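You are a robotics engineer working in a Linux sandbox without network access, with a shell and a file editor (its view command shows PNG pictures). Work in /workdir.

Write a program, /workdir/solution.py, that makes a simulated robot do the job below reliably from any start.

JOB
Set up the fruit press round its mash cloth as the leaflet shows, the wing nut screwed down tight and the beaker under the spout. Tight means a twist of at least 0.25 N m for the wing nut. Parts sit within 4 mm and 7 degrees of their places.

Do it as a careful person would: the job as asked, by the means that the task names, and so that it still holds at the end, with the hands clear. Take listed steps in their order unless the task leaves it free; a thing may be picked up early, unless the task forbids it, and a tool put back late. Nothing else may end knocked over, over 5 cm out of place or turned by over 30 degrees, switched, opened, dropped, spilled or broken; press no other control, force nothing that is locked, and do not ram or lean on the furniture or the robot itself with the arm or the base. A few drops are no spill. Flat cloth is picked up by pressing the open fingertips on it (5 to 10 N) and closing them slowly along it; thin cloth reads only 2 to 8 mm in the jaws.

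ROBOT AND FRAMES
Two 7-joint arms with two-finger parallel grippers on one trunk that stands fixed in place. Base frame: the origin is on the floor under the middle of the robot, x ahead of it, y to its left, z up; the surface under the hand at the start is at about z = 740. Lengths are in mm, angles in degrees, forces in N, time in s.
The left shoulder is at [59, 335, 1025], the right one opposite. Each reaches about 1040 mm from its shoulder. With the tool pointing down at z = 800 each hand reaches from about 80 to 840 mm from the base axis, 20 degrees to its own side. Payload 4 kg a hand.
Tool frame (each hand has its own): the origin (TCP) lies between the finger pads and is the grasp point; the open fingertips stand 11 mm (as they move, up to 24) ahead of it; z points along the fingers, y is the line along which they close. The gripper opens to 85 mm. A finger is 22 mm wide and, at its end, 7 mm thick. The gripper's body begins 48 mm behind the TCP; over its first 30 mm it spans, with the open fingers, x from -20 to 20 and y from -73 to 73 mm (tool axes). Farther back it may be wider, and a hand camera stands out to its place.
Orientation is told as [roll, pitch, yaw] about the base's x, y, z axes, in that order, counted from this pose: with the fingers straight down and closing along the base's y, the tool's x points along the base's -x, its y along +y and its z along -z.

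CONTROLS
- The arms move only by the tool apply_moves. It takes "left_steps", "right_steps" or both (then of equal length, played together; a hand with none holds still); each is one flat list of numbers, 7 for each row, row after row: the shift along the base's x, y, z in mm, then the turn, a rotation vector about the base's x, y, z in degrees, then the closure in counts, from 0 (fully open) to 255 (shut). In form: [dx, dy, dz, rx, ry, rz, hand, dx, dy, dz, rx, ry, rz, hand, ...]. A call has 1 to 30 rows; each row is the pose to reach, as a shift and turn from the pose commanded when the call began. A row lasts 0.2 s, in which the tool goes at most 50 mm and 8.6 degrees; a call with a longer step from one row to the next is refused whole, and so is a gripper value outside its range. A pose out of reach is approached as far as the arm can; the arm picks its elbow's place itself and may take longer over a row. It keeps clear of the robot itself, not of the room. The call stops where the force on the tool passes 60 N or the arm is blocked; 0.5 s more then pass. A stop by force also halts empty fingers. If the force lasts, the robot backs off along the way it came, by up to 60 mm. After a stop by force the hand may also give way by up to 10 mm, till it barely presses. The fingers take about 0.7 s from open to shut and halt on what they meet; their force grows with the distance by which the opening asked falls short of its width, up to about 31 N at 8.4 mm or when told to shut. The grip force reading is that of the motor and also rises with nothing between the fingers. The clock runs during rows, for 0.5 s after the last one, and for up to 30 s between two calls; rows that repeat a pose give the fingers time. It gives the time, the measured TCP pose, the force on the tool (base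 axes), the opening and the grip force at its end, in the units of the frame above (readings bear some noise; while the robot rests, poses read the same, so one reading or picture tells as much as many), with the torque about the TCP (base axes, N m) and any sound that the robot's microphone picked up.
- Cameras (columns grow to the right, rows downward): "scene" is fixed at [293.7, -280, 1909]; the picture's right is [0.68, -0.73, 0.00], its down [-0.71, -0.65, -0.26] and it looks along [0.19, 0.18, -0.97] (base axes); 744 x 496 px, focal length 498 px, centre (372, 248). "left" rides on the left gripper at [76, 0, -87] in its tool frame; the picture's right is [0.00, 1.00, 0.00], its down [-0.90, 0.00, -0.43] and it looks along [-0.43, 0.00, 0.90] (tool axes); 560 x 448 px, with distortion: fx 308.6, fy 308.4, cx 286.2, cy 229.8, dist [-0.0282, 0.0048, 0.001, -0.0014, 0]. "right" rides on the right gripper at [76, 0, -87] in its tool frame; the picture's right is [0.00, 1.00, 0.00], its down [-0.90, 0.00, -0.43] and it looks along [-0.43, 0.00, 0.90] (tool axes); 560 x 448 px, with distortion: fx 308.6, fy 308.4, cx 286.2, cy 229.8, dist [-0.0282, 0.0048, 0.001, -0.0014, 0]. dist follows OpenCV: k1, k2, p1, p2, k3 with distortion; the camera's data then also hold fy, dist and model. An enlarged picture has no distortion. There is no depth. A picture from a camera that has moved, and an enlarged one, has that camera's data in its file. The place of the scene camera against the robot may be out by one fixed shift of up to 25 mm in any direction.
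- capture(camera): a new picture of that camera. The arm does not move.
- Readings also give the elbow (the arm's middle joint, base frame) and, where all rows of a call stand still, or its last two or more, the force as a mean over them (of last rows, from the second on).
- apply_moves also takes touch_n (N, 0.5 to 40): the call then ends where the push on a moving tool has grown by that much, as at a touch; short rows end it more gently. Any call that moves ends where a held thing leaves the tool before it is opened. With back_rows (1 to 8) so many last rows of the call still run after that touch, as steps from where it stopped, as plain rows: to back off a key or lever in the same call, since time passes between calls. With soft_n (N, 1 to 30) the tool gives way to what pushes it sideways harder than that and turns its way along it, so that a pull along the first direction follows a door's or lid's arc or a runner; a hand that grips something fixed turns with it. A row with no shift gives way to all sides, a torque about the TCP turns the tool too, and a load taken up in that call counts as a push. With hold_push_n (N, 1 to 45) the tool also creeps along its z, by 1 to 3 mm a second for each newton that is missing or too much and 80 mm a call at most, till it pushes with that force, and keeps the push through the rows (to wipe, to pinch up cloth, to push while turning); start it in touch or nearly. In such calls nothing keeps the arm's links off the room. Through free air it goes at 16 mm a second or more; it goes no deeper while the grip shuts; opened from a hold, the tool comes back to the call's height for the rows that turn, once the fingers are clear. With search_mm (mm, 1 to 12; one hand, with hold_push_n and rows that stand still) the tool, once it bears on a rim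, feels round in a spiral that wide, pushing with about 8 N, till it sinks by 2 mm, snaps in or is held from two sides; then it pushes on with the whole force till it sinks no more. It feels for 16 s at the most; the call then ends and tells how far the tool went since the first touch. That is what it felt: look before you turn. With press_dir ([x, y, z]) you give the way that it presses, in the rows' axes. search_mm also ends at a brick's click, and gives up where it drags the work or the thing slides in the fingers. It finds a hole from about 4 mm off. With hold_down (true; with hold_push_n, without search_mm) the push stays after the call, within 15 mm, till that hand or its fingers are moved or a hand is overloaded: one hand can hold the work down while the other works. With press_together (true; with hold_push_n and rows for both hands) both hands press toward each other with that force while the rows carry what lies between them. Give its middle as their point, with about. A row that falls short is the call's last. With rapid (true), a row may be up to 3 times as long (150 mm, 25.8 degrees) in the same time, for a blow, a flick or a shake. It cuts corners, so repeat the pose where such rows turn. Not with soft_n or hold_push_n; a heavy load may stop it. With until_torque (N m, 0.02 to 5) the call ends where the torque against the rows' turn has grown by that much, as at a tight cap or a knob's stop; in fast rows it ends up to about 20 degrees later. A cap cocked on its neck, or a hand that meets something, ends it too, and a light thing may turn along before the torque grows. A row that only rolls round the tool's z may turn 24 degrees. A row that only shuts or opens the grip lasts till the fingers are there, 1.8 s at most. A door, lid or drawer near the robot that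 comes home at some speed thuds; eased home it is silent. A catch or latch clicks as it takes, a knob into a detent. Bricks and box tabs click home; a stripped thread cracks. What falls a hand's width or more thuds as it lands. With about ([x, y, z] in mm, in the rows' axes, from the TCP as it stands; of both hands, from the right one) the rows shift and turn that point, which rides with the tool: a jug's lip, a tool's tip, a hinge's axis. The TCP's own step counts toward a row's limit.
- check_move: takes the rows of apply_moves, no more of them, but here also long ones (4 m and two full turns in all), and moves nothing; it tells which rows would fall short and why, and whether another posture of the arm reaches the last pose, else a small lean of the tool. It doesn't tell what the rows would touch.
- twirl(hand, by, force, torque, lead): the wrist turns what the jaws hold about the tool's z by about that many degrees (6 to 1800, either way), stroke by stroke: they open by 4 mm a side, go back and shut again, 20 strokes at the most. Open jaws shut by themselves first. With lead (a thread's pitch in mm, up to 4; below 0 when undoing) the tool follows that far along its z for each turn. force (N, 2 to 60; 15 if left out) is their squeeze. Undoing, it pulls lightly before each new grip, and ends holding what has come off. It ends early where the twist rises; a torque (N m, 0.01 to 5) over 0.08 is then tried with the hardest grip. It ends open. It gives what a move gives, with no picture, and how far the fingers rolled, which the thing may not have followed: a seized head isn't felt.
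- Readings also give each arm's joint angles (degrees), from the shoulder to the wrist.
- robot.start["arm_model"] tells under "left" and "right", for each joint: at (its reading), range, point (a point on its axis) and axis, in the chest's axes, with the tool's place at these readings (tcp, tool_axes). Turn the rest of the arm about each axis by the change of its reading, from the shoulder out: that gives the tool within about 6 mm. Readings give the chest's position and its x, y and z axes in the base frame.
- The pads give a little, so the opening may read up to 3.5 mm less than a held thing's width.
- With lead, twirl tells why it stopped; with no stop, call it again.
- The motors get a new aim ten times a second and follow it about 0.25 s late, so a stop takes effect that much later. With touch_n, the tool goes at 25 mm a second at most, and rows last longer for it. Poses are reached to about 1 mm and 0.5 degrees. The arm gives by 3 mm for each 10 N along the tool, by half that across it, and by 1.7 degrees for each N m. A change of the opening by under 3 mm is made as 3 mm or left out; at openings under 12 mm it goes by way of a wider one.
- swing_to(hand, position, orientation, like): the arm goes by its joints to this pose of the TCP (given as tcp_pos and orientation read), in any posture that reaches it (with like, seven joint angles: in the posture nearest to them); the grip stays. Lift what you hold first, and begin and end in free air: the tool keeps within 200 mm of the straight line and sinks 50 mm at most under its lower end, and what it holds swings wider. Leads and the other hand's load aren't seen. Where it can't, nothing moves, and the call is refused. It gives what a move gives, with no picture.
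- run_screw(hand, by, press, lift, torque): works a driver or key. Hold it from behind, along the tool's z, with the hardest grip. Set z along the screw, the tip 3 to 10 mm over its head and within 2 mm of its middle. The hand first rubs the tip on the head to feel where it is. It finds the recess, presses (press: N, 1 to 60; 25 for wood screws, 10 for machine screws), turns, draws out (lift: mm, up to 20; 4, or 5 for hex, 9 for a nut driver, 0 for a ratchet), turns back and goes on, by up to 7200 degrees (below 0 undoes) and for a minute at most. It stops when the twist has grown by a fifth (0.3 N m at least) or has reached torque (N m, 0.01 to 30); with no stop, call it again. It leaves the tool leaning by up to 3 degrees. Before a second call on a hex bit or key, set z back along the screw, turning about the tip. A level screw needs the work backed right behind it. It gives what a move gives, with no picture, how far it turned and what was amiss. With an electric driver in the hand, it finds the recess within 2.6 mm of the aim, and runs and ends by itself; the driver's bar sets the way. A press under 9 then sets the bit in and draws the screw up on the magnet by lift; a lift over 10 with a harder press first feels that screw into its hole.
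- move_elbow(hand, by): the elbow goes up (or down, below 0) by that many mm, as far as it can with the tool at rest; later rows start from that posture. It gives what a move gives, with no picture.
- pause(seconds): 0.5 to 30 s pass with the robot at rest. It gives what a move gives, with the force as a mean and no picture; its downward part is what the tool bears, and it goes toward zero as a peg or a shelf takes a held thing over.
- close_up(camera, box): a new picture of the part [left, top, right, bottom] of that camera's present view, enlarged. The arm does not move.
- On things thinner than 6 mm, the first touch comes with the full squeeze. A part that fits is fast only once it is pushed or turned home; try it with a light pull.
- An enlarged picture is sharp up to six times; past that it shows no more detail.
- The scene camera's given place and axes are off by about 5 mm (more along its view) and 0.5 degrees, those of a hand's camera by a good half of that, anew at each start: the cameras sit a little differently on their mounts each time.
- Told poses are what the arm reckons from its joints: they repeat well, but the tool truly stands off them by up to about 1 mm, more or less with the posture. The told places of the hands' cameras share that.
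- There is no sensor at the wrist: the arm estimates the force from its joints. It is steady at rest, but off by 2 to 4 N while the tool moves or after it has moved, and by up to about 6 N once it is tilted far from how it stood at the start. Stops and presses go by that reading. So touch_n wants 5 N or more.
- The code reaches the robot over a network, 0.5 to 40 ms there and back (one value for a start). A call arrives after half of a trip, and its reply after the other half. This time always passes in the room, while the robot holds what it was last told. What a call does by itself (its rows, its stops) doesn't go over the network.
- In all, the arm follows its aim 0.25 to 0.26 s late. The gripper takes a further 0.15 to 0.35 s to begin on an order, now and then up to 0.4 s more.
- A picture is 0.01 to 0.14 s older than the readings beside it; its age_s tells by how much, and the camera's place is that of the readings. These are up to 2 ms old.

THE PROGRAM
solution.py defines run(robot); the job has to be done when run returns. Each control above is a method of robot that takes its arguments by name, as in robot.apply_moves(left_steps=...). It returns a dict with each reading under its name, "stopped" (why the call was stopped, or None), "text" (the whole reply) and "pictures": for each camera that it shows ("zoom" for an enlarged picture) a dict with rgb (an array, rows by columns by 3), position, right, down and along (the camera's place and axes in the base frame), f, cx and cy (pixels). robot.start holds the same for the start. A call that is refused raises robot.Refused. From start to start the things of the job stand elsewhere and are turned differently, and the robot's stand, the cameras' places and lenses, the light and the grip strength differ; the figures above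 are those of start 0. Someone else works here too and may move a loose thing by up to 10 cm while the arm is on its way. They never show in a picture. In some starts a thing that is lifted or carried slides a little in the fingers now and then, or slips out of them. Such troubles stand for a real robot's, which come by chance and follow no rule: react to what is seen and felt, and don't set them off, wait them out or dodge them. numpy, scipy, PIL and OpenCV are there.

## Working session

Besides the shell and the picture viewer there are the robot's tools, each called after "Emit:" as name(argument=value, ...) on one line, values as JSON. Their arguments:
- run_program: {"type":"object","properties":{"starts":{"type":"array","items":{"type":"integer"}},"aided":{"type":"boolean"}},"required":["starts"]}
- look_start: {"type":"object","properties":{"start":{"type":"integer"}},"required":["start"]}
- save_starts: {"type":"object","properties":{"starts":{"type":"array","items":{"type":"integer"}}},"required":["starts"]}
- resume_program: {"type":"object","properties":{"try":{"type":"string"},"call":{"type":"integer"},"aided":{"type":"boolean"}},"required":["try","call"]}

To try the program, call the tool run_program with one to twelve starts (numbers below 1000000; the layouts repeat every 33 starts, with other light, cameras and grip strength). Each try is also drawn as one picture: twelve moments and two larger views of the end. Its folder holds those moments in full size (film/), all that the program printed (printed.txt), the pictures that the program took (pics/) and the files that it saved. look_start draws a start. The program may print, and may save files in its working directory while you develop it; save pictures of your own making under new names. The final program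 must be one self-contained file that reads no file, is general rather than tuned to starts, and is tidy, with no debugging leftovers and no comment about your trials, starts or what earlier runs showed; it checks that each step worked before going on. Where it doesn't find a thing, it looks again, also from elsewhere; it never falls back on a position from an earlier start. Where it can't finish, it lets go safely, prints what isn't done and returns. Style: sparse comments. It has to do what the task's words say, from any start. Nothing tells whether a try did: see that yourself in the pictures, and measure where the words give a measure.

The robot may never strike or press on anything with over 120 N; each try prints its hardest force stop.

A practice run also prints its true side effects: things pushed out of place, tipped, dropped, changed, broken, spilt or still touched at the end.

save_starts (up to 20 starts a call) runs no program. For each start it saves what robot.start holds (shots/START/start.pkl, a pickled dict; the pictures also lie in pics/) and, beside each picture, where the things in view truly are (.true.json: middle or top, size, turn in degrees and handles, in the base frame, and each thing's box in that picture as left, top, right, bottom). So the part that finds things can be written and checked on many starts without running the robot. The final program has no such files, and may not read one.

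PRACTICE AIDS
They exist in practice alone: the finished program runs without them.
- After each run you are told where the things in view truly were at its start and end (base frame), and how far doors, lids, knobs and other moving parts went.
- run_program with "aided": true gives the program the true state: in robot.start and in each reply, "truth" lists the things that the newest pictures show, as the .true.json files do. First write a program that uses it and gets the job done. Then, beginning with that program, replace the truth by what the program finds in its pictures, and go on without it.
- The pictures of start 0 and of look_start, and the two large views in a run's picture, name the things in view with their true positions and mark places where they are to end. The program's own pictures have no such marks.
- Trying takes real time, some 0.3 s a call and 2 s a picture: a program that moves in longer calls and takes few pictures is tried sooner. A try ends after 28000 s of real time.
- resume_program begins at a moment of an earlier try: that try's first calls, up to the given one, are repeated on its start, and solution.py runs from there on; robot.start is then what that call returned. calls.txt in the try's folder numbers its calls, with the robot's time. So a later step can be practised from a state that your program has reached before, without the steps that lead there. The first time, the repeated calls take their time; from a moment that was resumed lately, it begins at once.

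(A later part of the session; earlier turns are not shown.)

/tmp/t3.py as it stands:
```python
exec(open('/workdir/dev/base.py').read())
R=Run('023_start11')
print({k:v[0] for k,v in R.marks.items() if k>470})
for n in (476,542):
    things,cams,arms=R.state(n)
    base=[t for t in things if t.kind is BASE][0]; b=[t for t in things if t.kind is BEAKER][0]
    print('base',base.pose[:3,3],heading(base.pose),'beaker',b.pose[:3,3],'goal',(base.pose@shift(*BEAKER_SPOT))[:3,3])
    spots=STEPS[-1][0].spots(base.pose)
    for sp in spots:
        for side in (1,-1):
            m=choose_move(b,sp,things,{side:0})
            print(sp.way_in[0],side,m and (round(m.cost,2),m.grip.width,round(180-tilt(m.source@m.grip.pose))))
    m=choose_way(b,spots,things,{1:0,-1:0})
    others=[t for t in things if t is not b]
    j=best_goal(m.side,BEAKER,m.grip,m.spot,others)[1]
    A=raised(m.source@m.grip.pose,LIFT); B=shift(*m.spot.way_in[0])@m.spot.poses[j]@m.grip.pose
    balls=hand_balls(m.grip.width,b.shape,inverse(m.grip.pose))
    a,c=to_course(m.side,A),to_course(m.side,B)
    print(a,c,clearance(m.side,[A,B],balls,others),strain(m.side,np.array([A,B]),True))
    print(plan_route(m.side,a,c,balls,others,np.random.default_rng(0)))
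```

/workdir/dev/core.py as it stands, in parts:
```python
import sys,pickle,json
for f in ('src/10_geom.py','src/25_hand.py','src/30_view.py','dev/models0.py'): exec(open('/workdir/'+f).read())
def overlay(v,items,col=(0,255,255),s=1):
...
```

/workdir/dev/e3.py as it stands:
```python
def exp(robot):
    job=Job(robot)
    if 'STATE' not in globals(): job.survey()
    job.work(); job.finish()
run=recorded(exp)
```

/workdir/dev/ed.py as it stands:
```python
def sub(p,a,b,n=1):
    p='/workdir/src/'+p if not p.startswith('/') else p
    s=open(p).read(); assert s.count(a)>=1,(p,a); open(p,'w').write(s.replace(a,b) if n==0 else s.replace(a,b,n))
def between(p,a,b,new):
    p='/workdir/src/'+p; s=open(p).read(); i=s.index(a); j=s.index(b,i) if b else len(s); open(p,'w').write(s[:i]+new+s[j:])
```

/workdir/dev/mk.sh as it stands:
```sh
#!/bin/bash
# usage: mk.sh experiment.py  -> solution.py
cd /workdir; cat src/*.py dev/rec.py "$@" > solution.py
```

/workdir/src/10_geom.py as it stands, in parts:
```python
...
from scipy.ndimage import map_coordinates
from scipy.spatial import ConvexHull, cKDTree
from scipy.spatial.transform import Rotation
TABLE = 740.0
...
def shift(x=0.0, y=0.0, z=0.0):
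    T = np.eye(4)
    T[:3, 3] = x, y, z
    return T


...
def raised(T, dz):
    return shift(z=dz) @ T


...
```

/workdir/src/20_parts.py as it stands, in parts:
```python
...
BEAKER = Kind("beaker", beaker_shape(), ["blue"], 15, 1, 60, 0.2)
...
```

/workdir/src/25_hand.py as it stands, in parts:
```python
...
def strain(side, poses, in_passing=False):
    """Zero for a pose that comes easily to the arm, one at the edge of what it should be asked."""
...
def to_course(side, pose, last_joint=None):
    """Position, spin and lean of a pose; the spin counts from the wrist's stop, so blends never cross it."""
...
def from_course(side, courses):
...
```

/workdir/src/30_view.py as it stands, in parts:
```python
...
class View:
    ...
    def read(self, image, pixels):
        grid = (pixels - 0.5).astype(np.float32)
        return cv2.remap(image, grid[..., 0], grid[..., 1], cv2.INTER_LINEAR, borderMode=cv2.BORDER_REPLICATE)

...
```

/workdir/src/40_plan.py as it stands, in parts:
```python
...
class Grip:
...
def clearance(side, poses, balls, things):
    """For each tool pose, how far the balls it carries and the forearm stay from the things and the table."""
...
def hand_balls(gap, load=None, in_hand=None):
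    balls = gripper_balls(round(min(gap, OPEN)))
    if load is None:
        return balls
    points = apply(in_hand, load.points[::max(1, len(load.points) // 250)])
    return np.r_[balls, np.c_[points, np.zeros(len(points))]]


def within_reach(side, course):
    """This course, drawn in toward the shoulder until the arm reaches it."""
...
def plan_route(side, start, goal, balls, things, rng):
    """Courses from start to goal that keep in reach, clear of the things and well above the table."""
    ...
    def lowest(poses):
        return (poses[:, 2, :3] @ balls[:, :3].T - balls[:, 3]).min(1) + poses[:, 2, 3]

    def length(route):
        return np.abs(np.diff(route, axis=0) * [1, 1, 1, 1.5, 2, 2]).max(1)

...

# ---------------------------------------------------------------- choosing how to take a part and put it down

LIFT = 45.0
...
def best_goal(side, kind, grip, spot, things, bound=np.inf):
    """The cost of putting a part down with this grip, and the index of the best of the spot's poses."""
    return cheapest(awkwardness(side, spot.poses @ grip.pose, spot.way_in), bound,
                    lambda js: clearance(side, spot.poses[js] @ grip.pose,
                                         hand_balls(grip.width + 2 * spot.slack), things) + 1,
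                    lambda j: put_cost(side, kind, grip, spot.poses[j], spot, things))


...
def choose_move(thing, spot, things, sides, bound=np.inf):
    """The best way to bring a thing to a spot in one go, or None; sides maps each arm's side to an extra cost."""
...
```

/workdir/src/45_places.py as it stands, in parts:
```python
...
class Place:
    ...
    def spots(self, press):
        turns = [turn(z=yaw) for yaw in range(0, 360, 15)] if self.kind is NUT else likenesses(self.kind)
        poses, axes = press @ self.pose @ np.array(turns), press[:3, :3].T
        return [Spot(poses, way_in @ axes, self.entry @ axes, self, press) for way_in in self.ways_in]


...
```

```bash
cd /workdir; python - <<'E'
exec(open('/workdir/dev/ed.py').read())
between('40_plan.py',"    def length(route):","# ---------------------------------------------------------------- choosing how",'''    def length(a, b):
        return np.abs((b - a) * [1, 1, 1, 1.5, 2, 2]).max(-1)

    @functools.lru_cache(maxsize=None)
    def passable(i, j):
        poses = from_course(side, np.linspace(stops[i], stops[j], int(length(stops[i], stops[j]) / 12) + 2))
        if strain(side, poses, True).max() > max(1, end_strain + 0.02):
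            return False
        away = poses[:, None, :3, 3] - ends[:, :3, 3]
        floor = (lowest(ends) - 12 + 0.8 * np.linalg.norm(away[..., :2], axis=2)).min(1)
        if (lowest(poses) < np.minimum(floor, TABLE + 100)).any():
            return False
        need = np.minimum((end_gaps - 1.5 + 0.06 * np.linalg.norm(away, axis=2)).min(1), 18)
        return all((clearance(side, poses[k::4], balls, things) >= need[k::4]).all() for k in range(min(4, len(poses))))

    def above(course, z):
        return within_reach(side, np.r_[course[:2], max(course[2], z), course[3:]])

    def somewhere():
        share = rng.choice([0, 1, rng.uniform()])
        course = start + share * (goal - start) + rng.normal(0, [1, 1, 0, 0.2, 0.08, 0.08]) * rng.uniform(0, 150)
        course[3] = np.clip(course[3], min(start[3], goal[3], 70), max(start[3], goal[3], 290))
        course[4:] *= rng.choice([1, rng.uniform()])
        return above(course, rng.uniform(850, 1180))

    stops = [start, goal] + [above(course, z) for z in range(860, 1150, 35) for course in (start, goal)]
    for extra in (0, 40, 160):
        stops += [somewhere() for _ in range(extra)]
        costs = length(np.array(stops)[:, None], np.array(stops)) + 60
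        blocked = [k for k in range(2, len(stops)) if not passable(k, k)]
        costs[blocked] = costs[:, blocked] = np.inf
        for _ in range(600):
            before = dijkstra(costs, indices=1, return_predecessors=True)[1]
            if before[0] < 0:
                break
            route = [0]
            while route[-1] != 1:
                route.append(int(before[route[-1]]))
            barred = next((leg for leg in zip(route, route[1:]) if not passable(*sorted(leg))), None)
            if barred is None:
                route = np.array(stops)[route]
                return route[np.r_[True, length(route[:-1], route[1:]) > 0.01]]
            costs[barred] = costs[barred[::-1]] = np.inf
    return None


''')
sub('10_geom.py',"from scipy.spatial import ConvexHull","from scipy.sparse.csgraph import dijkstra\nfrom scipy.spatial import ConvexHull")
E
cat >> /tmp/t3.py <<'E'
for k in range(3):
  m=choose_move(b,spots[k],things,{-1:0})
  j=best_goal(m.side,BEAKER,m.grip,m.spot,others)[1]
  A=raised(m.source@m.grip.pose,LIFT); B=shift(*m.spot.way_in[0])@m.spot.poses[j]@m.grip.pose
  balls=hand_balls(m.grip.width,b.shape,inverse(m.grip.pose))
  a,c=to_course(m.side,A),to_course(m.side,B)
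  for seed in range(2):
    t=time.time(); r=plan_route(m.side,a,c,balls,others,np.random.default_rng(seed)); print(k,a,c,round(time.time()-t,1)); print(None if r is None else r.round())
E
python /tmp/t3.py | tail -n 45; cat dev/t_plan.py
```

```text
 [ 793.5  -214.83 1000.    158.6     0.     24.  ]
 [ 722.83   -8.52  845.55  229.97    0.01   23.96]]
base [557.48   0.85 739.66] 90.81872838021859 beaker [499.59 184.22 740.16] goal [683.46   2.66 753.67]
[19.   0.3 32. ] 1 (np.float64(2.62), 7, 8)
[19.   0.3 32. ] -1 (np.float64(2.72), 7, 8)
[ 3.48 36.08 31.97] 1 (np.float64(2.29), 7, 8)
[ 3.48 36.08 31.97] -1 (np.float64(3.63), 7, 24)
[  4.51 -35.91  32.03] 1 (np.float64(3.48), 7, 24)
[  4.51 -35.91  32.03] -1 (np.float64(2.32), 7, 8)
[479.19 174.7  846.53 309.57   0.     8.  ] [711.39  23.67 847.02 176.01   0.04   8.03] [20.   7.5] [0.  0.4]
[[ 479.19  174.7   846.53  309.57    0.      8.  ]
 [ 697.55   38.43 1070.4   219.5     7.9    15.67]
 [ 711.39   23.67  847.02  176.01    0.04    8.03]]
0 [518.78 172.44 846.53 196.64   0.     8.  ] [711.98 -17.39 847.05 185.21   0.04   7.98] 1.6
[[ 519.  172.  847.  197.    0.    8.]
 [ 713.   43. 1005.  191.    2.   20.]
 [ 712.  -17.  847.  185.    0.    8.]]
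0 [518.78 172.44 846.53 196.64   0.     8.  ] [711.98 -17.39 847.05 185.21   0.04   7.98] 2.0
[[519. 172. 847. 197.   0.   8.]
 [556. 142. 952. 192. -18.   8.]
 [712.  39. 893. 186.   3.  16.]
 [712. -17. 847. 185.   0.   8.]]
1 [489.69 163.3  845.03 120.3    0.    24.  ] [709.42  33.29 845.51 241.6    0.    23.96] 0.5
[[ 490.  163.  845.  120.    0.   24.]
 [ 652.   79. 1108.  174.    7.   25.]
 [ 709.   33.  860.  242.    0.   24.]
 [ 709.   33.  846.  242.    0.   24.]]
1 [489.69 163.3  845.03 120.3    0.    24.  ] [709.42  33.29 845.51 241.6    0.    23.96] 1.6
[[490. 163. 845. 120.   0.  24.]
 [583. 108. 954. 172.  -0.   6.]
 [696.  81. 893. 242.   3.  27.]
 [709.  33. 860. 242.   0.  24.]
 [709.  33. 846. 242.   0.  24.]]
2 [518.78 172.44 846.53 196.64   0.     8.  ] [697.5  -53.6  847.08 187.38   0.04   7.98] 0.8
[[ 519.  172.  847.  197.    0.    8.]
 [ 630.   74. 1002.  168.   -2.   11.]
 [ 690.  -57. 1000.  187.    0.    8.]
 [ 709.  -76.  895.  168.   -1.    4.]
 [ 697.  -54.  847.  187.    0.    8.]]
2 [518.78 172.44 846.53 196.64   0.     8.  ] [697.5  -53.6  847.08 187.38   0.04   7.98] 1.3
[[ 519.  172.  847.  197.    0.    8.]
 [ 476.   74. 1089.  192.    3.   -3.]
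 [ 653.  -73. 1070.  187.    0.    8.]
 [ 671. -107.  937.  199.    2.    9.]
 [ 697.  -54.  847.  187.    0.    8.]]
exec(open('/workdir/dev/base.py').read())
import types
class Fake:
    start={f'{s}_{k}':v for s in SIDES for k,v in (('tcp_pos',[400,0,1000]),('orientation',[0,0,0]))}
def leaf(k):
    return []
for k in map(int,sys.argv[1:]):
    job=Job(Fake()); job.things=[Thing(KK[n],T) for n,T in tposes(k)]; out=[]; t0=time.time()
    if not job.of_kind(HOLDER):
        a,b=job.of_kind(STAPLE); job.things.append(Thing(HOLDER,shift(*(a.pose[:2,3]+b.pose[:2,3])/2,TABLE)@turn(z=heading(a.pose))))
    while job.next_places() and len(out)<25:
        P=job.next_places()
        try: m=job.choose(P)
        except Setback as e:
            out.append(f'{P[0].name[:5]}:NONE'); c=[t for t in job.of_kind(P[0].kind) if not t.place]
            if not c: c=[Thing(P[0].kind,np.eye(4))]; job.things+=c
            c[0].place=P[0]; c[0].pose=job.base.pose@P[0].pose; continue
        t=m.thing; j=best_goal(m.side,t.kind,m.grip,m.spot,[x for x in job.things if x is not t])[1]
        t.pose=m.spot.poses[j]; t.place=m.spot.place; T=t.pose@m.grip.pose
        out.append(f"{t.place.name[:3] if t.place else 'VIA'}:{'L' if m.side>0 else 'R'}{m.cost:.1f}/{180-tilt(T):.0f}"+(f'w{m.grip.width}' if m.grip.width in(6,80) else ''))
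    sp=job.choose_spanner()
    print(k,' '.join(out),f'span {sp.lean} {sp.cost:.1f} {time.time()-t0:.0f}s',flush=True)
```

```bash
cd /workdir; dev/mk.sh dev/e3.py; python -c "import ast;ast.parse(open('solution.py').read())"
```

```text
(no output)
```

Emit:
run_program(starts=[1,3,4,11,16,5], aided=true)

```text
start 1: the program ran to its end; ended at 422 s after 232 calls; force stops 0; side effects: none; picture: runs/024_start1/film.png
truly, at the start (base frame, mm): press base middle [754.0, -4.0, 863.0], turned 168.0 degrees; basket half middle [670.0, 256.0, 786.0], turned 82.0 degrees; locking staple middle [730.0, -227.0, 767.0], turned -92.0 degrees; basket half middle [652.0, 428.0, 786.0], turned -21.0 degrees; locking staple middle [728.0, -291.0, 767.0], turned -92.0 degrees; half board middle [524.0, 150.0, 753.0], turned -88.0 degrees; half board middle [518.0, 367.0, 753.0], turned 174.0 degrees; notched block middle [525.0, 10.0, 750.0], turned -15.0 degrees; notched block middle [790.0, -280.0, 750.0], turned 109.0 degrees; notched block middle [475.0, -203.0, 750.0], turned -76.0 degrees; notched block middle [585.0, -391.0, 750.0], turned -67.0 degrees; pressure plate middle [664.0, -494.0, 750.0], turned 96.0 degrees; juice beaker middle [566.0, -283.0, 766.0], turned 135.0 degrees; wing nut middle [553.0, -146.0, 755.0], turned 127.0 degrees; staple block middle [729.0, -259.0, 755.0], turned -92.0 degrees
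truly, at the end (base frame, mm): press base middle [754.0, -4.0, 863.0], turned 168.0 degrees; basket half middle [780.0, -38.0, 864.0], turned -12.0 degrees; locking staple middle [730.0, -227.0, 767.0], turned -92.0 degrees; basket half middle [716.0, -25.0, 864.0], turned 169.0 degrees; locking staple middle [733.0, -106.0, 899.0], turned -12.0 degrees; half board middle [524.0, 150.0, 753.0], turned -88.0 degrees; half board middle [518.0, 367.0, 753.0], turned 174.0 degrees; notched block middle [525.0, 10.0, 750.0], turned -15.0 degrees; notched block middle [790.0, -280.0, 750.0], turned 109.0 degrees; notched block middle [475.0, -203.0, 750.0], turned -76.0 degrees; notched block middle [585.0, -391.0, 750.0], turned -67.0 degrees; pressure plate middle [664.0, -494.0, 750.0], turned 96.0 degrees; juice beaker middle [566.0, -283.0, 766.0], turned 135.0 degrees; wing nut middle [553.0, -146.0, 755.0], turned 127.0 degrees
Setback: the arm was stopped: stopped in row 5 (left hand): the held thing left the tool; the commanded pose is now the measured one
Setback: the staple cannot be brought to its place
Setback: the staple cannot be brought to its place
Setback: the staple cannot be brought to its place
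Setback: the staple cannot be brought to its place
Setback: the staple cannot be brought to its place
Not done: staple, half board, half board, lower block, lower block, upper block, upper block, pressure plate, wing nut, beaker, tightening the wing nut
calls 232 real time 494 cpu 59

start 3: the program ran to its end; ended at 697 s after 376 calls; force stops 0; side effects: none; picture: runs/024_start3/film.png
truly, at the start (base frame, mm): press base middle [643.0, 11.0, 863.0], turned -89.0 degrees; basket half middle [722.0, 201.0, 786.0], turned -82.0 degrees; locking staple middle [646.0, -183.0, 767.0], turned -127.0 degrees; basket half middle [754.0, 351.0, 786.0], turned 38.0 degrees; locking staple middle [608.0, -233.0, 767.0], turned -127.0 degrees; half board middle [450.0, -38.0, 753.0], turned 12.0 degrees; half board middle [497.0, 303.0, 753.0], turned 75.0 degrees; notched block middle [481.0, -145.0, 750.0], turned 178.0 degrees; notched block middle [530.0, -217.0, 750.0], turned -71.0 degrees; notched block middle [499.0, -321.0, 750.0], turned 131.0 degrees; notched block middle [732.0, -372.0, 750.0], turned 24.0 degrees; pressure plate middle [539.0, -425.0, 750.0], turned -24.0 degrees; juice beaker middle [854.0, -68.0, 766.0], turned -165.0 degrees; wing nut middle [629.0, -302.0, 755.0], turned 5.0 degrees; staple block middle [627.0, -208.0, 755.0], turned -127.0 degrees
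truly, at the end (base frame, mm): press base middle [643.0, 11.0, 863.0], turned -89.0 degrees; basket half middle [672.0, -21.0, 864.0], turned -88.0 degrees; locking staple middle [594.0, 9.0, 899.0], turned 92.0 degrees; basket half middle [670.0, 44.0, 864.0], turned 91.0 degrees; locking staple middle [746.0, 12.0, 899.0], turned -88.0 degrees; half board middle [671.0, -16.0, 901.0], turned -89.0 degrees; half board middle [670.0, 39.0, 901.0], turned 91.0 degrees; notched block middle [694.0, 11.0, 918.0], turned 91.0 degrees; notched block middle [646.0, 11.0, 918.0], turned -89.0 degrees; notched block middle [670.0, 35.0, 932.0], turned -179.0 degrees; notched block middle [670.0, -12.0, 932.0], turned 1.0 degrees; pressure plate middle [670.0, 12.0, 952.0], turned -100.0 degrees; juice beaker middle [544.0, 9.0, 780.0], turned 135.0 degrees; wing nut middle [670.0, 12.0, 977.0], turned -3.0 degrees
The fruit press is set up.
calls 376 real time 975 cpu 74

start 4: the program ran to its end; ended at 717 s after 380 calls; force stops 0; side effects: none; picture: runs/024_start4/film.png
truly, at the start (base frame, mm): press base middle [625.0, 104.0, 863.0], turned -92.0 degrees; basket half middle [642.0, 345.0, 786.0], turned 94.0 degrees; locking staple middle [695.0, -103.0, 767.0], turned -90.0 degrees; basket half middle [613.0, 536.0, 786.0], turned -7.0 degrees; locking staple middle [695.0, -167.0, 767.0], turned -90.0 degrees; half board middle [446.0, 305.0, 753.0], turned -25.0 degrees; half board middle [454.0, 551.0, 753.0], turned -60.0 degrees; notched block middle [458.0, -56.0, 750.0], turned -6.0 degrees; notched block middle [512.0, -245.0, 750.0], turned -24.0 degrees; notched block middle [773.0, -224.0, 750.0], turned 45.0 degrees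; notched block middle [608.0, -104.0, 750.0], turned -110.0 degrees; pressure plate middle [643.0, -306.0, 750.0], turned -169.0 degrees; juice beaker middle [531.0, -160.0, 766.0], turned 4.0 degrees; wing nut middle [774.0, -81.0, 755.0], turned 141.0 degrees
truly, at the end (base frame, mm): press base middle [625.0, 104.0, 863.0], turned -92.0 degrees; basket half middle [654.0, 137.0, 864.0], turned 87.0 degrees; locking staple middle [729.0, 100.0, 899.0], turned -91.0 degrees; basket half middle [652.0, 71.0, 864.0], turned -92.0 degrees; locking staple middle [576.0, 107.0, 899.0], turned -91.0 degrees; half board middle [654.0, 131.0, 901.0], turned 88.0 degrees; half board middle [651.0, 75.0, 901.0], turned -92.0 degrees; notched block middle [629.0, 104.0, 918.0], turned -92.0 degrees; notched block middle [676.0, 102.0, 918.0], turned -92.0 degrees; notched block middle [652.0, 80.0, 932.0], turned -2.0 degrees; notched block middle [654.0, 127.0, 932.0], turned -2.0 degrees; pressure plate middle [653.0, 103.0, 952.0], turned 162.0 degrees; juice beaker middle [526.0, 107.0, 780.0], turned 40.0 degrees; wing nut middle [652.0, 103.0, 977.0], turned 175.0 degrees
The fruit press is set up.
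calls 380 real time 930 cpu 74

start 11: the program ran to its end; ended at 799 s after 429 calls; force stops 0; side effects: none; picture: runs/024_start11/film.png
truly, at the start (base frame, mm): press base middle [585.0, 2.0, 863.0], turned 91.0 degrees; basket half middle [921.0, 108.0, 786.0], turned -34.0 degrees; locking staple middle [658.0, -188.0, 767.0], turned -93.0 degrees; basket half middle [791.0, 345.0, 786.0], turned 117.0 degrees; locking staple middle [654.0, -252.0, 767.0], turned -93.0 degrees; half board middle [596.0, 224.0, 753.0], turned -91.0 degrees; half board middle [620.0, 357.0, 753.0], turned -58.0 degrees; notched block middle [642.0, -398.0, 750.0], turned 84.0 degrees; notched block middle [755.0, -281.0, 750.0], turned 178.0 degrees; notched block middle [771.0, -387.0, 750.0], turned -53.0 degrees; notched block middle [703.0, -485.0, 750.0], turned 123.0 degrees; pressure plate middle [543.0, -368.0, 750.0], turned -150.0 degrees; juice beaker middle [804.0, -193.0, 766.0], turned 45.0 degrees; wing nut middle [565.0, -250.0, 755.0], turned 144.0 degrees; staple block middle [656.0, -220.0, 755.0], turned -93.0 degrees
truly, at the end (base frame, mm): press base middle [585.0, 2.0, 863.0], turned 91.0 degrees; basket half middle [558.0, -31.0, 864.0], turned -89.0 degrees; locking staple middle [633.0, 2.0, 899.0], turned -89.0 degrees; basket half middle [557.0, 34.0, 864.0], turned 91.0 degrees; locking staple middle [482.0, 0.0, 899.0], turned -90.0 degrees; half board middle [558.0, -28.0, 901.0], turned -89.0 degrees; half board middle [558.0, 29.0, 901.0], turned 91.0 degrees; notched block middle [557.0, 25.0, 932.0], turned -179.0 degrees; notched block middle [558.0, -23.0, 932.0], turned -179.0 degrees; notched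 block middle [582.0, 1.0, 918.0], turned 90.0 degrees; notched block middle [533.0, 1.0, 918.0], turned -89.0 degrees; pressure plate middle [558.0, 1.0, 952.0], turned -5.0 degrees; juice beaker middle [685.0, 3.0, 780.0], turned 85.0 degrees; wing nut middle [557.0, 1.0, 977.0], turned -53.0 degrees
Setback: the fingers did not get hold of the half board
Setback: the beaker does not seem to sit right
The fruit press is set up.
calls 429 real time 1071 cpu 93

start 16: the program ran to its end; ended at 907 s after 503 calls; force stops 0; side effects: none; picture: runs/024_start16/film.png
truly, at the start (base frame, mm): press base middle [627.0, -107.0, 863.0], turned -82.0 degrees; basket half middle [735.0, 136.0, 786.0], turned 163.0 degrees; locking staple middle [583.0, -342.0, 767.0], turned -90.0 degrees; basket half middle [699.0, 338.0, 786.0], turned -105.0 degrees; locking staple middle [582.0, -406.0, 767.0], turned -90.0 degrees; half board middle [434.0, 183.0, 753.0], turned -177.0 degrees; half board middle [513.0, 317.0, 753.0], turned -93.0 degrees; notched block middle [410.0, -427.0, 750.0], turned 46.0 degrees; notched block middle [422.0, -128.0, 750.0], turned -120.0 degrees; notched block middle [499.0, -435.0, 750.0], turned -85.0 degrees; notched block middle [398.0, -313.0, 750.0], turned 42.0 degrees; pressure plate middle [682.0, -579.0, 750.0], turned -52.0 degrees; juice beaker middle [722.0, -424.0, 766.0], turned -11.0 degrees; wing nut middle [566.0, -538.0, 755.0], turned 37.0 degrees; staple block middle [583.0, -374.0, 755.0], turned -90.0 degrees
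truly, at the end (base frame, mm): press base middle [627.0, -107.0, 863.0], turned -82.0 degrees; basket half middle [650.0, -71.0, 864.0], turned 98.0 degrees; locking staple middle [580.0, -115.0, 899.0], turned -82.0 degrees; basket half middle [660.0, -137.0, 864.0], turned -81.0 degrees; locking staple middle [648.0, -408.0, 743.0], turned -85.0 degrees; half board middle [434.0, 183.0, 753.0], turned -177.0 degrees; half board middle [513.0, 317.0, 753.0], turned -93.0 degrees; notched block middle [410.0, -427.0, 750.0], turned 46.0 degrees; notched block middle [422.0, -128.0, 750.0], turned -120.0 degrees; notched block middle [499.0, -435.0, 750.0], turned -85.0 degrees; notched block middle [398.0, -313.0, 750.0], turned 42.0 degrees; pressure plate middle [682.0, -579.0, 750.0], turned -52.0 degrees; juice beaker middle [722.0, -424.0, 766.0], turned -11.0 degrees; wing nut middle [566.0, -538.0, 755.0], turned 37.0 degrees; staple block middle [582.0, -381.0, 755.0], turned -91.0 degrees
Setback: the basket half does not go into its place
Setback: the staple does not go into its place
Setback: no staple is in sight
Setback: no staple is in sight
Setback: no staple is in sight
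Setback: no staple is in sight
Not done: staple, half board, half board, lower block, lower block, upper block, upper block, pressure plate, wing nut, beaker, tightening the wing nut
calls 503 real time 1038 cpu 143

start 5: the program ran to its end; ended at 705 s after 375 calls; force stops 0; side effects: none; picture: runs/024_start5/film.png
truly, at the start (base frame, mm): press base middle [612.0, -41.0, 863.0], turned -94.0 degrees; basket half middle [603.0, 150.0, 786.0], turned -87.0 degrees; locking staple middle [578.0, -217.0, 767.0], turned -103.0 degrees; basket half middle [716.0, 306.0, 786.0], turned -44.0 degrees; locking staple middle [564.0, -280.0, 767.0], turned -103.0 degrees; half board middle [387.0, 118.0, 753.0], turned -16.0 degrees; half board middle [495.0, 364.0, 753.0], turned -136.0 degrees; notched block middle [416.0, -199.0, 750.0], turned 64.0 degrees; notched block middle [668.0, -269.0, 750.0], turned -62.0 degrees; notched block middle [490.0, -243.0, 750.0], turned 133.0 degrees; notched block middle [378.0, -520.0, 750.0], turned 100.0 degrees; pressure plate middle [516.0, -497.0, 750.0], turned 67.0 degrees; juice beaker middle [424.0, -394.0, 766.0], turned -14.0 degrees; wing nut middle [617.0, -531.0, 755.0], turned 74.0 degrees; staple block middle [571.0, -248.0, 755.0], turned -103.0 degrees
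truly, at the end (base frame, mm): press base middle [612.0, -41.0, 863.0], turned -94.0 degrees; basket half middle [642.0, -9.0, 864.0], turned 86.0 degrees; locking staple middle [716.0, -47.0, 899.0], turned -94.0 degrees; basket half middle [638.0, -75.0, 864.0], turned -93.0 degrees; locking staple middle [564.0, -38.0, 899.0], turned -93.0 degrees; half board middle [638.0, -70.0, 901.0], turned -94.0 degrees; half board middle [642.0, -14.0, 901.0], turned 87.0 degrees; notched block middle [616.0, -41.0, 918.0], turned 86.0 degrees; notched block middle [665.0, -43.0, 918.0], turned 87.0 degrees; notched block middle [642.0, -18.0, 932.0], turned -4.0 degrees; notched block middle [639.0, -66.0, 932.0], turned -3.0 degrees; pressure plate middle [640.0, -42.0, 952.0], turned 27.0 degrees; juice beaker middle [515.0, -34.0, 780.0], turned -132.0 degrees; wing nut middle [640.0, -43.0, 977.0], turned -66.0 degrees
The fruit press is set up.
calls 375 real time 972 cpu 74
```

```bash
cd /workdir; awk -F'[][]' '$2>=66' runs/024_start1/notes.txt | grep -vE "MARK|    go |^\[[0-9]+\]   (basket|half|notched|pressure|beaker|wing|staple b)" | cut -c1-170 | head -50
```

```text
[68] elbow 27 [15.6, 48.1, -17.3, 54.2, -7.0, 63.6, 52.7] [-0.13 -0.26  0.12  0.18 -0.06  0.08] 146.5
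[69]   hold [ 0.2   0.5  -0.08  0.54 -0.82  0.46] e0.59/0.61/0.62 gap 7.7 f [-0.4 -0.4 -2.3]
[69]   assembly [-0.07 -0.42  0.03 -0.02 -0.01 -0.02] e0.87
[72]   hold [ 0.18  0.48 -0.1   0.54 -0.8   0.51] e0.60/0.64/0.64 gap 7.7 f [-0.5 -0.4 -0.5]
[72]   assembly [-0.13  0.04  0.03 -0.02 -0.    0.04] e0.86
[72]   line up [ 0.05 -0.23 -0.23 -0.05  0.02  0.02] lag [ 0.07  0.13 -0.24  0.18 -0.06  0.09]
[73]   lowered:  left 0.6 force [-2.3 -0.1  4.2] lag [-0.38 -0.59  1.56  0.47 -0.21  0.05]
[74]   let go: gap 13.1 force [-1.5  0.   1.9] way [-2.71 12.26 56.62]
[76]   assembly [ 0.26 -0.15  0.04 -0.03 -0.01 -0.03] e0.89
[76] VERIFY basket half 0.9 mm 0.6 deg e0.71/0.64
[76] === basket half left cost 2.8 width 7 lean 40 clock 157.8
[78] elbow 78 [39.3, 37.3, 19.7, 102.9, 48.1, 34.0, -105.9] [-0.12 -0.16  0.15  0.11 -0.   -0.23] 165.8
[79] confirm basket half [-0.65  0.18 -0.01 -0.    0.   -0.09] e0.68 c0.91
[82]   gripped None gap 7.7 of 7 force [ 1.5 -1.8  0.4] off [ 0.41 -0.39 -0.3   0.18  0.06 -0.15]
[83]   grasp [ 0.08 -0.46 -0.13 -0.99 -0.06  0.23] e0.67
[86]   hold [ 0.07 -0.47 -0.13 -1.   -0.02  0.24] e0.69/0.69/0.69 gap 7.7 f [ 1.1 -2.   0.2]
[89]   hold [ 0.08 -0.48 -0.14 -1.11 -0.04  0.28] e0.76/0.76/0.76 gap 7.7 f [ 0.9 -1.2  0.5]
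[89]   assembly [ 0.07  0.91  0.04  0.   -0.01 -0.  ] e0.63
[92]   hold [ 0.09 -0.49 -0.14 -1.13 -0.04  0.26] e0.68/0.69/0.69 gap 7.7 f [ 2.  -0.4 -0.1]
[92]   assembly [ 0.15 -0.38  0.22 -0.01 -0.02 -0.11] e0.75
[92]   line up [-0.05  0.12 -0.2   0.03 -0.12 -0.1 ] lag [ 0.17 -0.15 -0.04  0.04  0.16 -0.02]
[93]   lowered:  left 0.4 force [2.1 0.7 0.6] lag [ 0.42 -0.01  1.44 -0.27  0.15  0.11]
[94]   let go: gap 12.8 force [ 2.2 -0.1  0. ] way [ 0.  0. 58.]
[96]   assembly [ 0.08  0.24  0.09 -0.01 -0.01  0.02] e0.77
[96] VERIFY basket half 0.7 mm 0.2 deg e0.72/0.63
[96] === staple right cost 2.2 width 30 lean 16 clock 193.1
[100] confirm staple [-1.13 -0.15 -0.06  0.   -0.    0.07] e0.62 c0.55
[103]   gripped None gap 30.1 of 30 force [ 0.1 -0.4  1.1] off [ 0.33 -0.07  0.22 -0.08  0.32 -0.22]
[105]   grasp [-0.07  0.    0.03  0.01  0.09 -0.02] e0.67
[109]   hold [-0.07  0.    0.03  0.01  0.06 -0.02] e0.64/0.65/0.46 gap 30.1 f [ 0.7  0.5 -0.6]
[112]   hold [-0.02 -0.    0.06  0.02  0.06 -0.02] e0.71/0.71/0.72 gap 30.1 f [-0.3  0.4  0.2]
[112]   assembly [-0.04 -0.67  0.23 -0.02 -0.06 -0.12] e0.73
[112]   lugs [ 10.4   76.36 162.   -11.22  76.36 162.01]
[115]   hold [-0.04  0.    0.05  0.01  0.05 -0.02] e0.69/0.69/0.51 gap 30.1 f [-0.8  0.4  0. ]
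[115]   assembly [ 0.06  0.29  0.19 -0.01 -0.06  0.  ] e0.71
[115]   lugs [ 10.38  76.73 162.   -11.29  76.68 162.  ]
[115]   line up [-0.16 -0.24  0.19 -0.08  0.04  0.02] lag [-0.02 -0.07 -0.05  0.03 -0.11 -0.01]
[116]   lowered:  left 0.4 force [-1.9 -0.3  2.7] lag [ 0.42  0.09  1.35  0.21 -0.16 -0.02]
[117]   let go: gap 35.8 force [-0.9  3.2  0. ] way [-1.56 -7.92 57.44]
[120]   assembly [ 0.02 -0.13 -0.03 -0.01 -0.06 -0.03] e0.74
[120] VERIFY staple 0.9 mm 0.2 deg e0.69/0.67
[120] SETBACK the staple cannot be brought to its place
[123] elbow 47 [60.4, 46.5, 20.5, 57.0, 30.3, 70.2, -85.7] [ 0.28  0.45  0.14 -0.01  0.12  0.03] 233.5
[128] elbow 75 [-12.5, 45.4, -17.2, 59.9, -33.6, 68.1, 87.0] [-0.38  0.34 -0.06  0.04  0.14 -0.06] 241.5
[129]   assembly [ 0.06 -0.15 -0.24 -0.    0.01 -0.17] e0.65
[129] VERIFY staple 1.2 mm 0.7 deg e0.58/0.58
[131] elbow 33 [32.1, 29.5, 23.2, 83.0, 8.7, 50.4, -47.9] [ 0.18  0.1  -0.05 -0.03  0.13  0.06] 248.7
[134] SETBACK the staple cannot be brought to its place
[137] elbow 44 [61.6, 46.5, 22.8, 57.6, 28.7, 69.3, -85.0] [-0.47 -0.13 -0.18 -0.06  0.04  0.23] 259.8
[142] elbow 78 [-12.5, 45.4, -17.4, 59.8, -33.4, 68.1, 87.2] [-0.43  0.16 -0.08 -0.    0.    0.3 ] 267.9
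```

```bash
cd /workdir; grep -E "===|SETBACK|lowered|VERIFY|lugs" runs/024_start16/notes.txt | cut -c1-170 | head -50
```

```text
[52] === basket half left cost 0.9 width 7 lean 24 clock 133.9
[69]   lowered: stopped in row 5 ( left 11.1 force [-1.1  1.6 -0.2] lag [ 0.11 -0.41  0.17  0.06 -0.17 -0.16]
[73]   lowered: stopped in row 6 ( left 11.1 force [-1.3  1.6  0.4] lag [ 0.12  2.42 -0.12  0.12 -0.38 -0.35]
[77]   lowered: stopped in row 5 ( left 11.1 force [-3.3  0.9  1.3] lag [-0.5   1.18 -0.06 -0.12  0.01  0.01]
[81]   lowered: stopped in row 5 ( left 10.9 force [ 0.  -0.4  0.8] lag [-0.31 -0.45  0.16 -0.06 -0.04 -0.07]
[85]   lowered: stopped in row 6 ( left 11.2 force [-0.3  2.2  1.2] lag [ 0.31  1.99 -0.09 -0.11  0.08  0.01]
[89] SETBACK the basket half does not go into its place
[97]   lowered:  left 0.6 force [-1.  -1.3  6.9] lag [ 0.04 -0.48  1.59 -0.17 -0.31 -0.14]
[111] === basket half left cost 0.7 width 7 lean 24 clock 233.8
[127]   lowered:  left 0.3 force [ 0.  -0.2  0.8] lag [ 0.85  0.31  1.26 -0.04  0.03  0.24]
[130] VERIFY basket half 0.4 mm 0.2 deg e0.75/0.67
[130] === basket half left cost 1.1 width 7 lean 32 clock 264.8
[147]   lowered:  left 0.5 force [-0.6 -1.4  0.5] lag [ 0.24 -0.16  1.55  0.18  0.    0.05]
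[150] VERIFY basket half 0.2 mm 0.1 deg e0.74/0.66
[150] === staple right cost 0.6 width 30 lean 8 clock 298.6
[166]   lugs [ -9.38 -75.68 162.    11.85 -75.96 161.99]
[171] SETBACK, trying again: the press is not where it was
[174]   lugs [ -9.88 -75.92 162.    11.69 -76.15 161.99]
[177]   lugs [-10.3  -75.99 162.    10.5  -76.63 162.  ]
[178]   lowered:  left 0.7 force [-1.4 -0.7  4. ] lag [ 0.13 -0.03  1.68 -0.19 -0.09  0.2 ]
[182] VERIFY staple 2.2 mm 0.3 deg e0.58/0.57
[182] === staple right cost 2.1 width 30 lean 16 clock 335.9
[197]   lugs [  8.67  75.89 162.   -10.49  76.27 162.  ]
[200]   lugs [ 10.33  75.66 162.   -10.32  75.9  162.  ]
[203]   lugs [ 10.38  75.63 162.   -10.43  75.89 162.  ]
[205]   lowered: stopped in row 4 ( left 22.8 force [-0.6 -0.8  2.3] lag [ 0.03  0.28  0.   -0.28 -0.11 -0.21]
[208]   lugs [ 10.38  75.8  162.   -10.33  75.94 162.  ]
[210]   lowered: stopped in row 4 ( left 22.9 force [0.4 0.7 0.4] lag [-0.1  -0.12 -0.   -0.17 -0.12  0.17]
[213]   lugs [ 10.25  75.9  162.   -10.23  75.96 162.  ]
[215]   lowered: stopped in row 6 ( left 22.7 force [0.6 0.5 1.8] lag [ 0.76 -0.06 -0.   -0.01  0.1  -0.05]
[218]   lugs [ 10.15  75.96 162.   -10.16  76.02 162.  ]
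[220]   lowered: stopped in row 5 ( left 22.3 force [1.1 0.4 1.2] lag [ 0.92  0.17 -0.    0.04  0.12 -0.04]
[223]   lugs [ 10.14  75.99 162.   -10.16  76.06 162.  ]
[225]   lowered: stopped in row 4 ( left 22.5 force [ 0.9 -0.9  0.5] lag [ 0.85  0.15 -0.    0.04 -0.61 -0.02]
[227] SETBACK the staple does not go into its place
[238]   lowered: stopped in row 4 ( left 21.0 force [ 0.4 -0.9 -0.1] lag [ 0.14 -0.26  0.    0.1  -0.   -0.  ]
[247] VERIFY staple 0.8 mm 0.4 deg e0.53/0.52
[305] SETBACK no staple is in sight
[312] VERIFY staple 0.9 mm 0.5 deg e0.51/0.50
[370] SETBACK no staple is in sight
[378] VERIFY staple 1.5 mm 1.8 deg e0.48/0.51
[436] SETBACK no staple is in sight
[443] VERIFY staple 1.9 mm 1.6 deg e0.51/0.52
[501] SETBACK no staple is in sight
```

```bash
cd /workdir; awk -F'[][]' '$2>=20 && $2<=66' runs/024_start1/notes.txt | grep -E "===|SETBACK|grip|hold|grasp|lowered" | cut -c1-170 | head -20; echo; awk -F'[][]' '$2>=50 && $2<=100 || $2>=150 && $2<=246' runs/024_start16/notes.txt | grep -E "^\[[0-9]+\] (left|right|press base|  (grasp|hold|assembly|line up)|confirm)" | cut -c1-150
```

```text
[32] === basket half left cost 0.8 width 7 lean 24 clock 57.7
[38]   gripped None gap 7.7 of 7 force [ 0.6 -1.3  1.7] off [ 0.01 -0.34 -0.69  0.03  0.08  0.09]
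[39]   grasp [ 0.33  0.5  -0.06  0.62 -0.48  0.27] e0.76
[42]   hold [ 0.35  0.52 -0.06  0.65 -0.5   0.28] e0.76/0.77/0.77 gap 7.7 f [ 1.9 -1.1 -0.2]
[43] SETBACK the arm was stopped: stopped in row 5 (left hand): the held thing left the tool; the commanded pose is now the measured one
[55] === basket half left cost 0.8 width 7 lean 24 clock 123.8
[61]   gripped None gap 7.7 of 7 force [-0.3 -1.7  2.5] off [-0.2   0.15  0.12  0.18 -0.12  0.13]
[62]   grasp [ 0.19  0.47 -0.07  0.46 -0.82  0.46] e0.78
[65]   hold [ 0.21  0.49 -0.07  0.5  -0.85  0.48] e0.79/0.79/0.79 gap 7.7 f [ 0.7 -0.4 -0.8]

[52] left [ 1.38 -2.76 -5.54 -0.24  0.04 -0.21]
[52] right [-2.21 -1.06 -1.07  0.02  0.08  0.11]
[52] press base [ 654.9 -113.   739.9] -82.4 0.05
[55] confirm basket half [ 0.37  0.51  0.11 -0.01 -0.01 -0.08] e0.70 c0.85
[59]   grasp [-0.1  -0.65 -0.25 -0.14 -0.56 -0.99] e0.77
[62]   hold [-0.06 -0.66 -0.24 -0.17 -0.54 -1.01] e0.71/0.74/0.74 gap 8.1 f [-1.7 -2.5 -1.8]
[64]   hold [-0.04 -0.65 -0.25 -0.2  -0.5  -1.  ] e0.57/0.59/0.62 gap 8.1 f [-0.2 -1.9 -1.3]
[64]   assembly [ 0.25  2.92  0.14  0.   -0.01  0.17] e0.31
[67]   hold [-0.05 -0.65 -0.27 -0.25 -0.47 -0.92] e0.56/0.60/0.59 gap 8.1 f [ 0.4  1.8 -0.4]
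[67]   assembly [ 0.52  1.64 -0.09  0.    0.    0.24] e0.32
[67]   line up [ 0.98  0.88  0.32 -0.08 -0.05  0.43] lag [-0.24  0.87 -0.67  0.16  0.03 -0.19]
[71]   hold [-0.03 -0.65 -0.27 -0.29 -0.42 -0.91] e0.62/0.65/0.64 gap 8.1 f [ 0.3  1.4 -3.2]
[71]   assembly [-0.08  0.42 -0.04 -0.    0.   -0.  ] e0.32
[71]   line up [-0.2   0.33 -0.05  0.06  0.11  0.03] lag [-0.06  0.04 -0.01  0.04 -0.12  0.1 ]
[75]   hold [-0.02 -0.63 -0.28 -0.3  -0.4  -0.88] e0.63/0.65/0.64 gap 8.1 f [ 0.  -0.4 -2.7]
[75]   assembly [ 0.05 -0.26 -0.   -0.01 -0.01  0.04] e0.31
[75]   line up [-0.08 -0.09  0.16  0.02  0.04  0.04] lag [ 0.13 -0.27 -0.14 -0.05 -0.07  0.09]
[79]   hold [ 0.01 -0.61 -0.27 -0.32 -0.36 -0.88] e0.63/0.65/0.66 gap 8.1 f [-0.8  2.3 -2.8]
[79]   assembly [ 0.02 -0.06 -0.03 -0.01 -0.    0.  ] e0.30
[79]   line up [-0.09  0.19  0.06  0.04  0.06  0.01] lag [-0.3   0.1  -0.22 -0.05 -0.08  0.04]
[83]   hold [ 0.03 -0.58 -0.28 -0.33 -0.32 -0.89] e0.61/0.64/0.67 gap 8.1 f [-0.2 -1.1 -1.5]
[83]   assembly [-0.17 -0.25  0.07 -0.01 -0.01  0.01] e0.31
[83]   line up [-0.4  -0.01 -0.01 -0.02  0.1  -0.03] lag [-0.36 -0.15 -0.36  0.1  -0.    0.01]
[91]   hold [ 0.08 -0.58 -0.27 -0.34 -0.28 -0.88] e0.65/0.67/0.67 gap 7.5 f [-0.1 -0.7 -1.9]
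[94]   hold [ 0.14 -0.6  -0.25 -0.4  -0.26 -0.87] e0.75/0.79/0.79 gap 7.5 f [ 0.1 -0.1 -0.5]
[96]   hold [ 0.19 -0.63 -0.24 -0.45 -0.26 -0.85] e0.77/0.79/0.79 gap 7.5 f [ 1.1 -0.8  0.7]
[96]   line up [0.08 0.3  0.04 0.06 0.06 0.08] lag [-0.16 -0.28 -0.02 -0.11 -0.06 -0.08]
[150]   assembly [-0.22  0.12 -0.07  0.    0.03  0.07] e0.79
[154] confirm staple [ 1.77 -7.41 -0.05  0.   -0.01 -0.5 ] e0.52 c0.51
[159]   grasp [-0.01  0.02 -0.    0.06  0.27 -0.09] e0.59
[163]   hold [-0.05  0.08 -0.03 -0.04  0.28 -0.11] e0.48/0.53/0.53 gap 29.9 f [-0.5  0.5 -1.7]
[166]   hold [-0.07  0.15 -0.04 -0.14  0.27 -0.14] e0.53/0.57/0.45 gap 29.9 f [-0.9  0.1  0.4]
[166]   assembly [ 1.17 -0.56 -0.54 -0.01 -0.07 -0.07] e0.29
[169]   hold [-0.06  0.21 -0.03 -0.21  0.28 -0.15] e0.55/0.58/0.58 gap 29.9 f [-1.  -0.2 -0.4]
[169]   assembly [ 0.13 -0.81  0.06 -0.05 -0.    0.31] e0.23
[174]   hold [-0.07  0.25 -0.04 -0.26  0.27 -0.17] e0.55/0.56/0.46 gap 29.9 f [ 0.8  1.2 -0.9]
[174]   assembly [ 0.49 -0.41 -0.32 -0.   -0.05 -0.07] e0.29
[177]   hold [-0.06  0.29 -0.03 -0.31  0.27 -0.18] e0.58/0.59/0.59 gap 29.9 f [ 1.   1.8 -0.4]
[177]   assembly [-0.1  -0.74 -0.05 -0.04 -0.01  0.32] e0.26
[177]   line up [-0.4  -0.34  0.18  0.07 -0.03 -0.27] lag [-0.4  -0.07 -0.14 -0.05  0.09 -0.05]
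[182]   assembly [ 0.44 -0.88 -0.12 -0.   -0.07 -0.33] e0.34
[185] confirm staple [  1.86 -10.54  -0.04   0.     0.    -0.44] e0.55 c0.57
[190]   grasp [-0.03  0.01 -0.04  0.04 -0.11 -0.06] e0.63
[194]   hold [-0.03  0.03 -0.03  0.   -0.12 -0.08] e0.55/0.55/0.41 gap 29.9 f [-0.8  0.9 -0.2]
[197]   hold [-0.04  0.06 -0.04 -0.04 -0.12 -0.1 ] e0.60/0.61/0.61 gap 29.9 f [0.3 1.4 1.5]
[197]   assembly [-0.08 -1.78  0.01 -0.01 -0.01  0.69] e0.40
[200]   hold [-0.02  0.05 -0.03 -0.01 -0.12 -0.09] e0.60/0.60/0.43 gap 29.9 f [0.  0.6 1.4]
[200]   assembly [ 0.75 -2.32  0.41 -0.07 -0.13 -0.44] e0.73
[200]   line up [ 0.43 -4.01  0.09 -0.12 -0.03 -0.27] lag [-0.37  0.22 -0.11  0.23  0.05  0.11]
[203]   hold [-0.02  0.07 -0.03 -0.03 -0.11 -0.11] e0.59/0.59/0.45 gap 29.9 f [0.2 0.9 0.4]
[203]   assembly [ 0.18 -0.04  0.45 -0.04 -0.13  0.05] e0.77
[203]   line up [ 0.18  0.25  0.2  -0.03 -0.01  0.06] lag [ 0.01 -0.26 -0.    0.25  0.05 -0.08]
[208]   hold [-0.04  0.08 -0.05 -0.05 -0.11 -0.11] e0.59/0.58/0.48 gap 29.9 f [ 0.8  0.2 -0.4]
[208]   assembly [-0.15  0.05  0.38 -0.05 -0.1   0.  ] e0.78
[208]   line up [ 0.03  0.09 -0.13  0.04  0.04  0.2 ] lag [ 0.09  0.34 -0.21 -0.13 -0.07 -0.13]
[213]   hold [-0.06  0.08 -0.06 -0.04 -0.1  -0.11] e0.57/0.56/0.45 gap 29.9 f [ 0.2  0.  -1.3]
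[213]   assembly [-0.07 -0.07  0.32 -0.05 -0.08  0.06] e0.81
[213]   line up [-0.02 -0.15  0.28  0.05  0.04  0.13] lag [-0.18  0.35 -0.69 -0.12 -0.08  0.12]
[218]   hold [-0.1   0.08 -0.1  -0.04 -0.1  -0.12] e0.57/0.58/0.43 gap 29.9 f [ 0.7  1.  -1.5]
[218]   assembly [ 0.06  0.21  0.3  -0.04 -0.08  0.01] e0.79
[218]   line up [ 0.48  0.07  0.28 -0.05 -0.05  0.01] lag [-0.34 -0.18 -0.19 -0.    0.07 -0.04]
[223]   hold [-0.13  0.09 -0.13 -0.06 -0.1  -0.12] e0.54/0.54/0.45 gap 29.9 f [-1.1  0.8 -0.8]
[223]   assembly [ 0.01 -0.08  0.18 -0.04 -0.05  0.06] e0.80
[223]   line up [ 0.07  0.23  0.01 -0.   -0.02  0.06] lag [-0.28 -0.26 -0.26  0.03  0.08 -0.03]
[230]   hold [-0.16  0.13 -0.15 -0.12 -0.07 -0.14] e0.55/0.56/0.42 gap 29.9 f [ 0.9 -0.4 -1. ]
[233]   hold [-0.15  0.18 -0.14 -0.21 -0.05 -0.16] e0.55/0.58/0.42 gap 29.9 f [0.9 0.8 0.4]
[236]   hold [-0.18  0.18 -0.16 -0.22 -0.02 -0.15] e0.57/0.57/0.41 gap 29.9 f [0.7 0.9 0.9]
[236]   line up [-0.38 -0.39 -0.04  0.08  0.05 -0.01] lag [ 0.59  0.22  0.34 -0.11 -0.25  0.  ]
```

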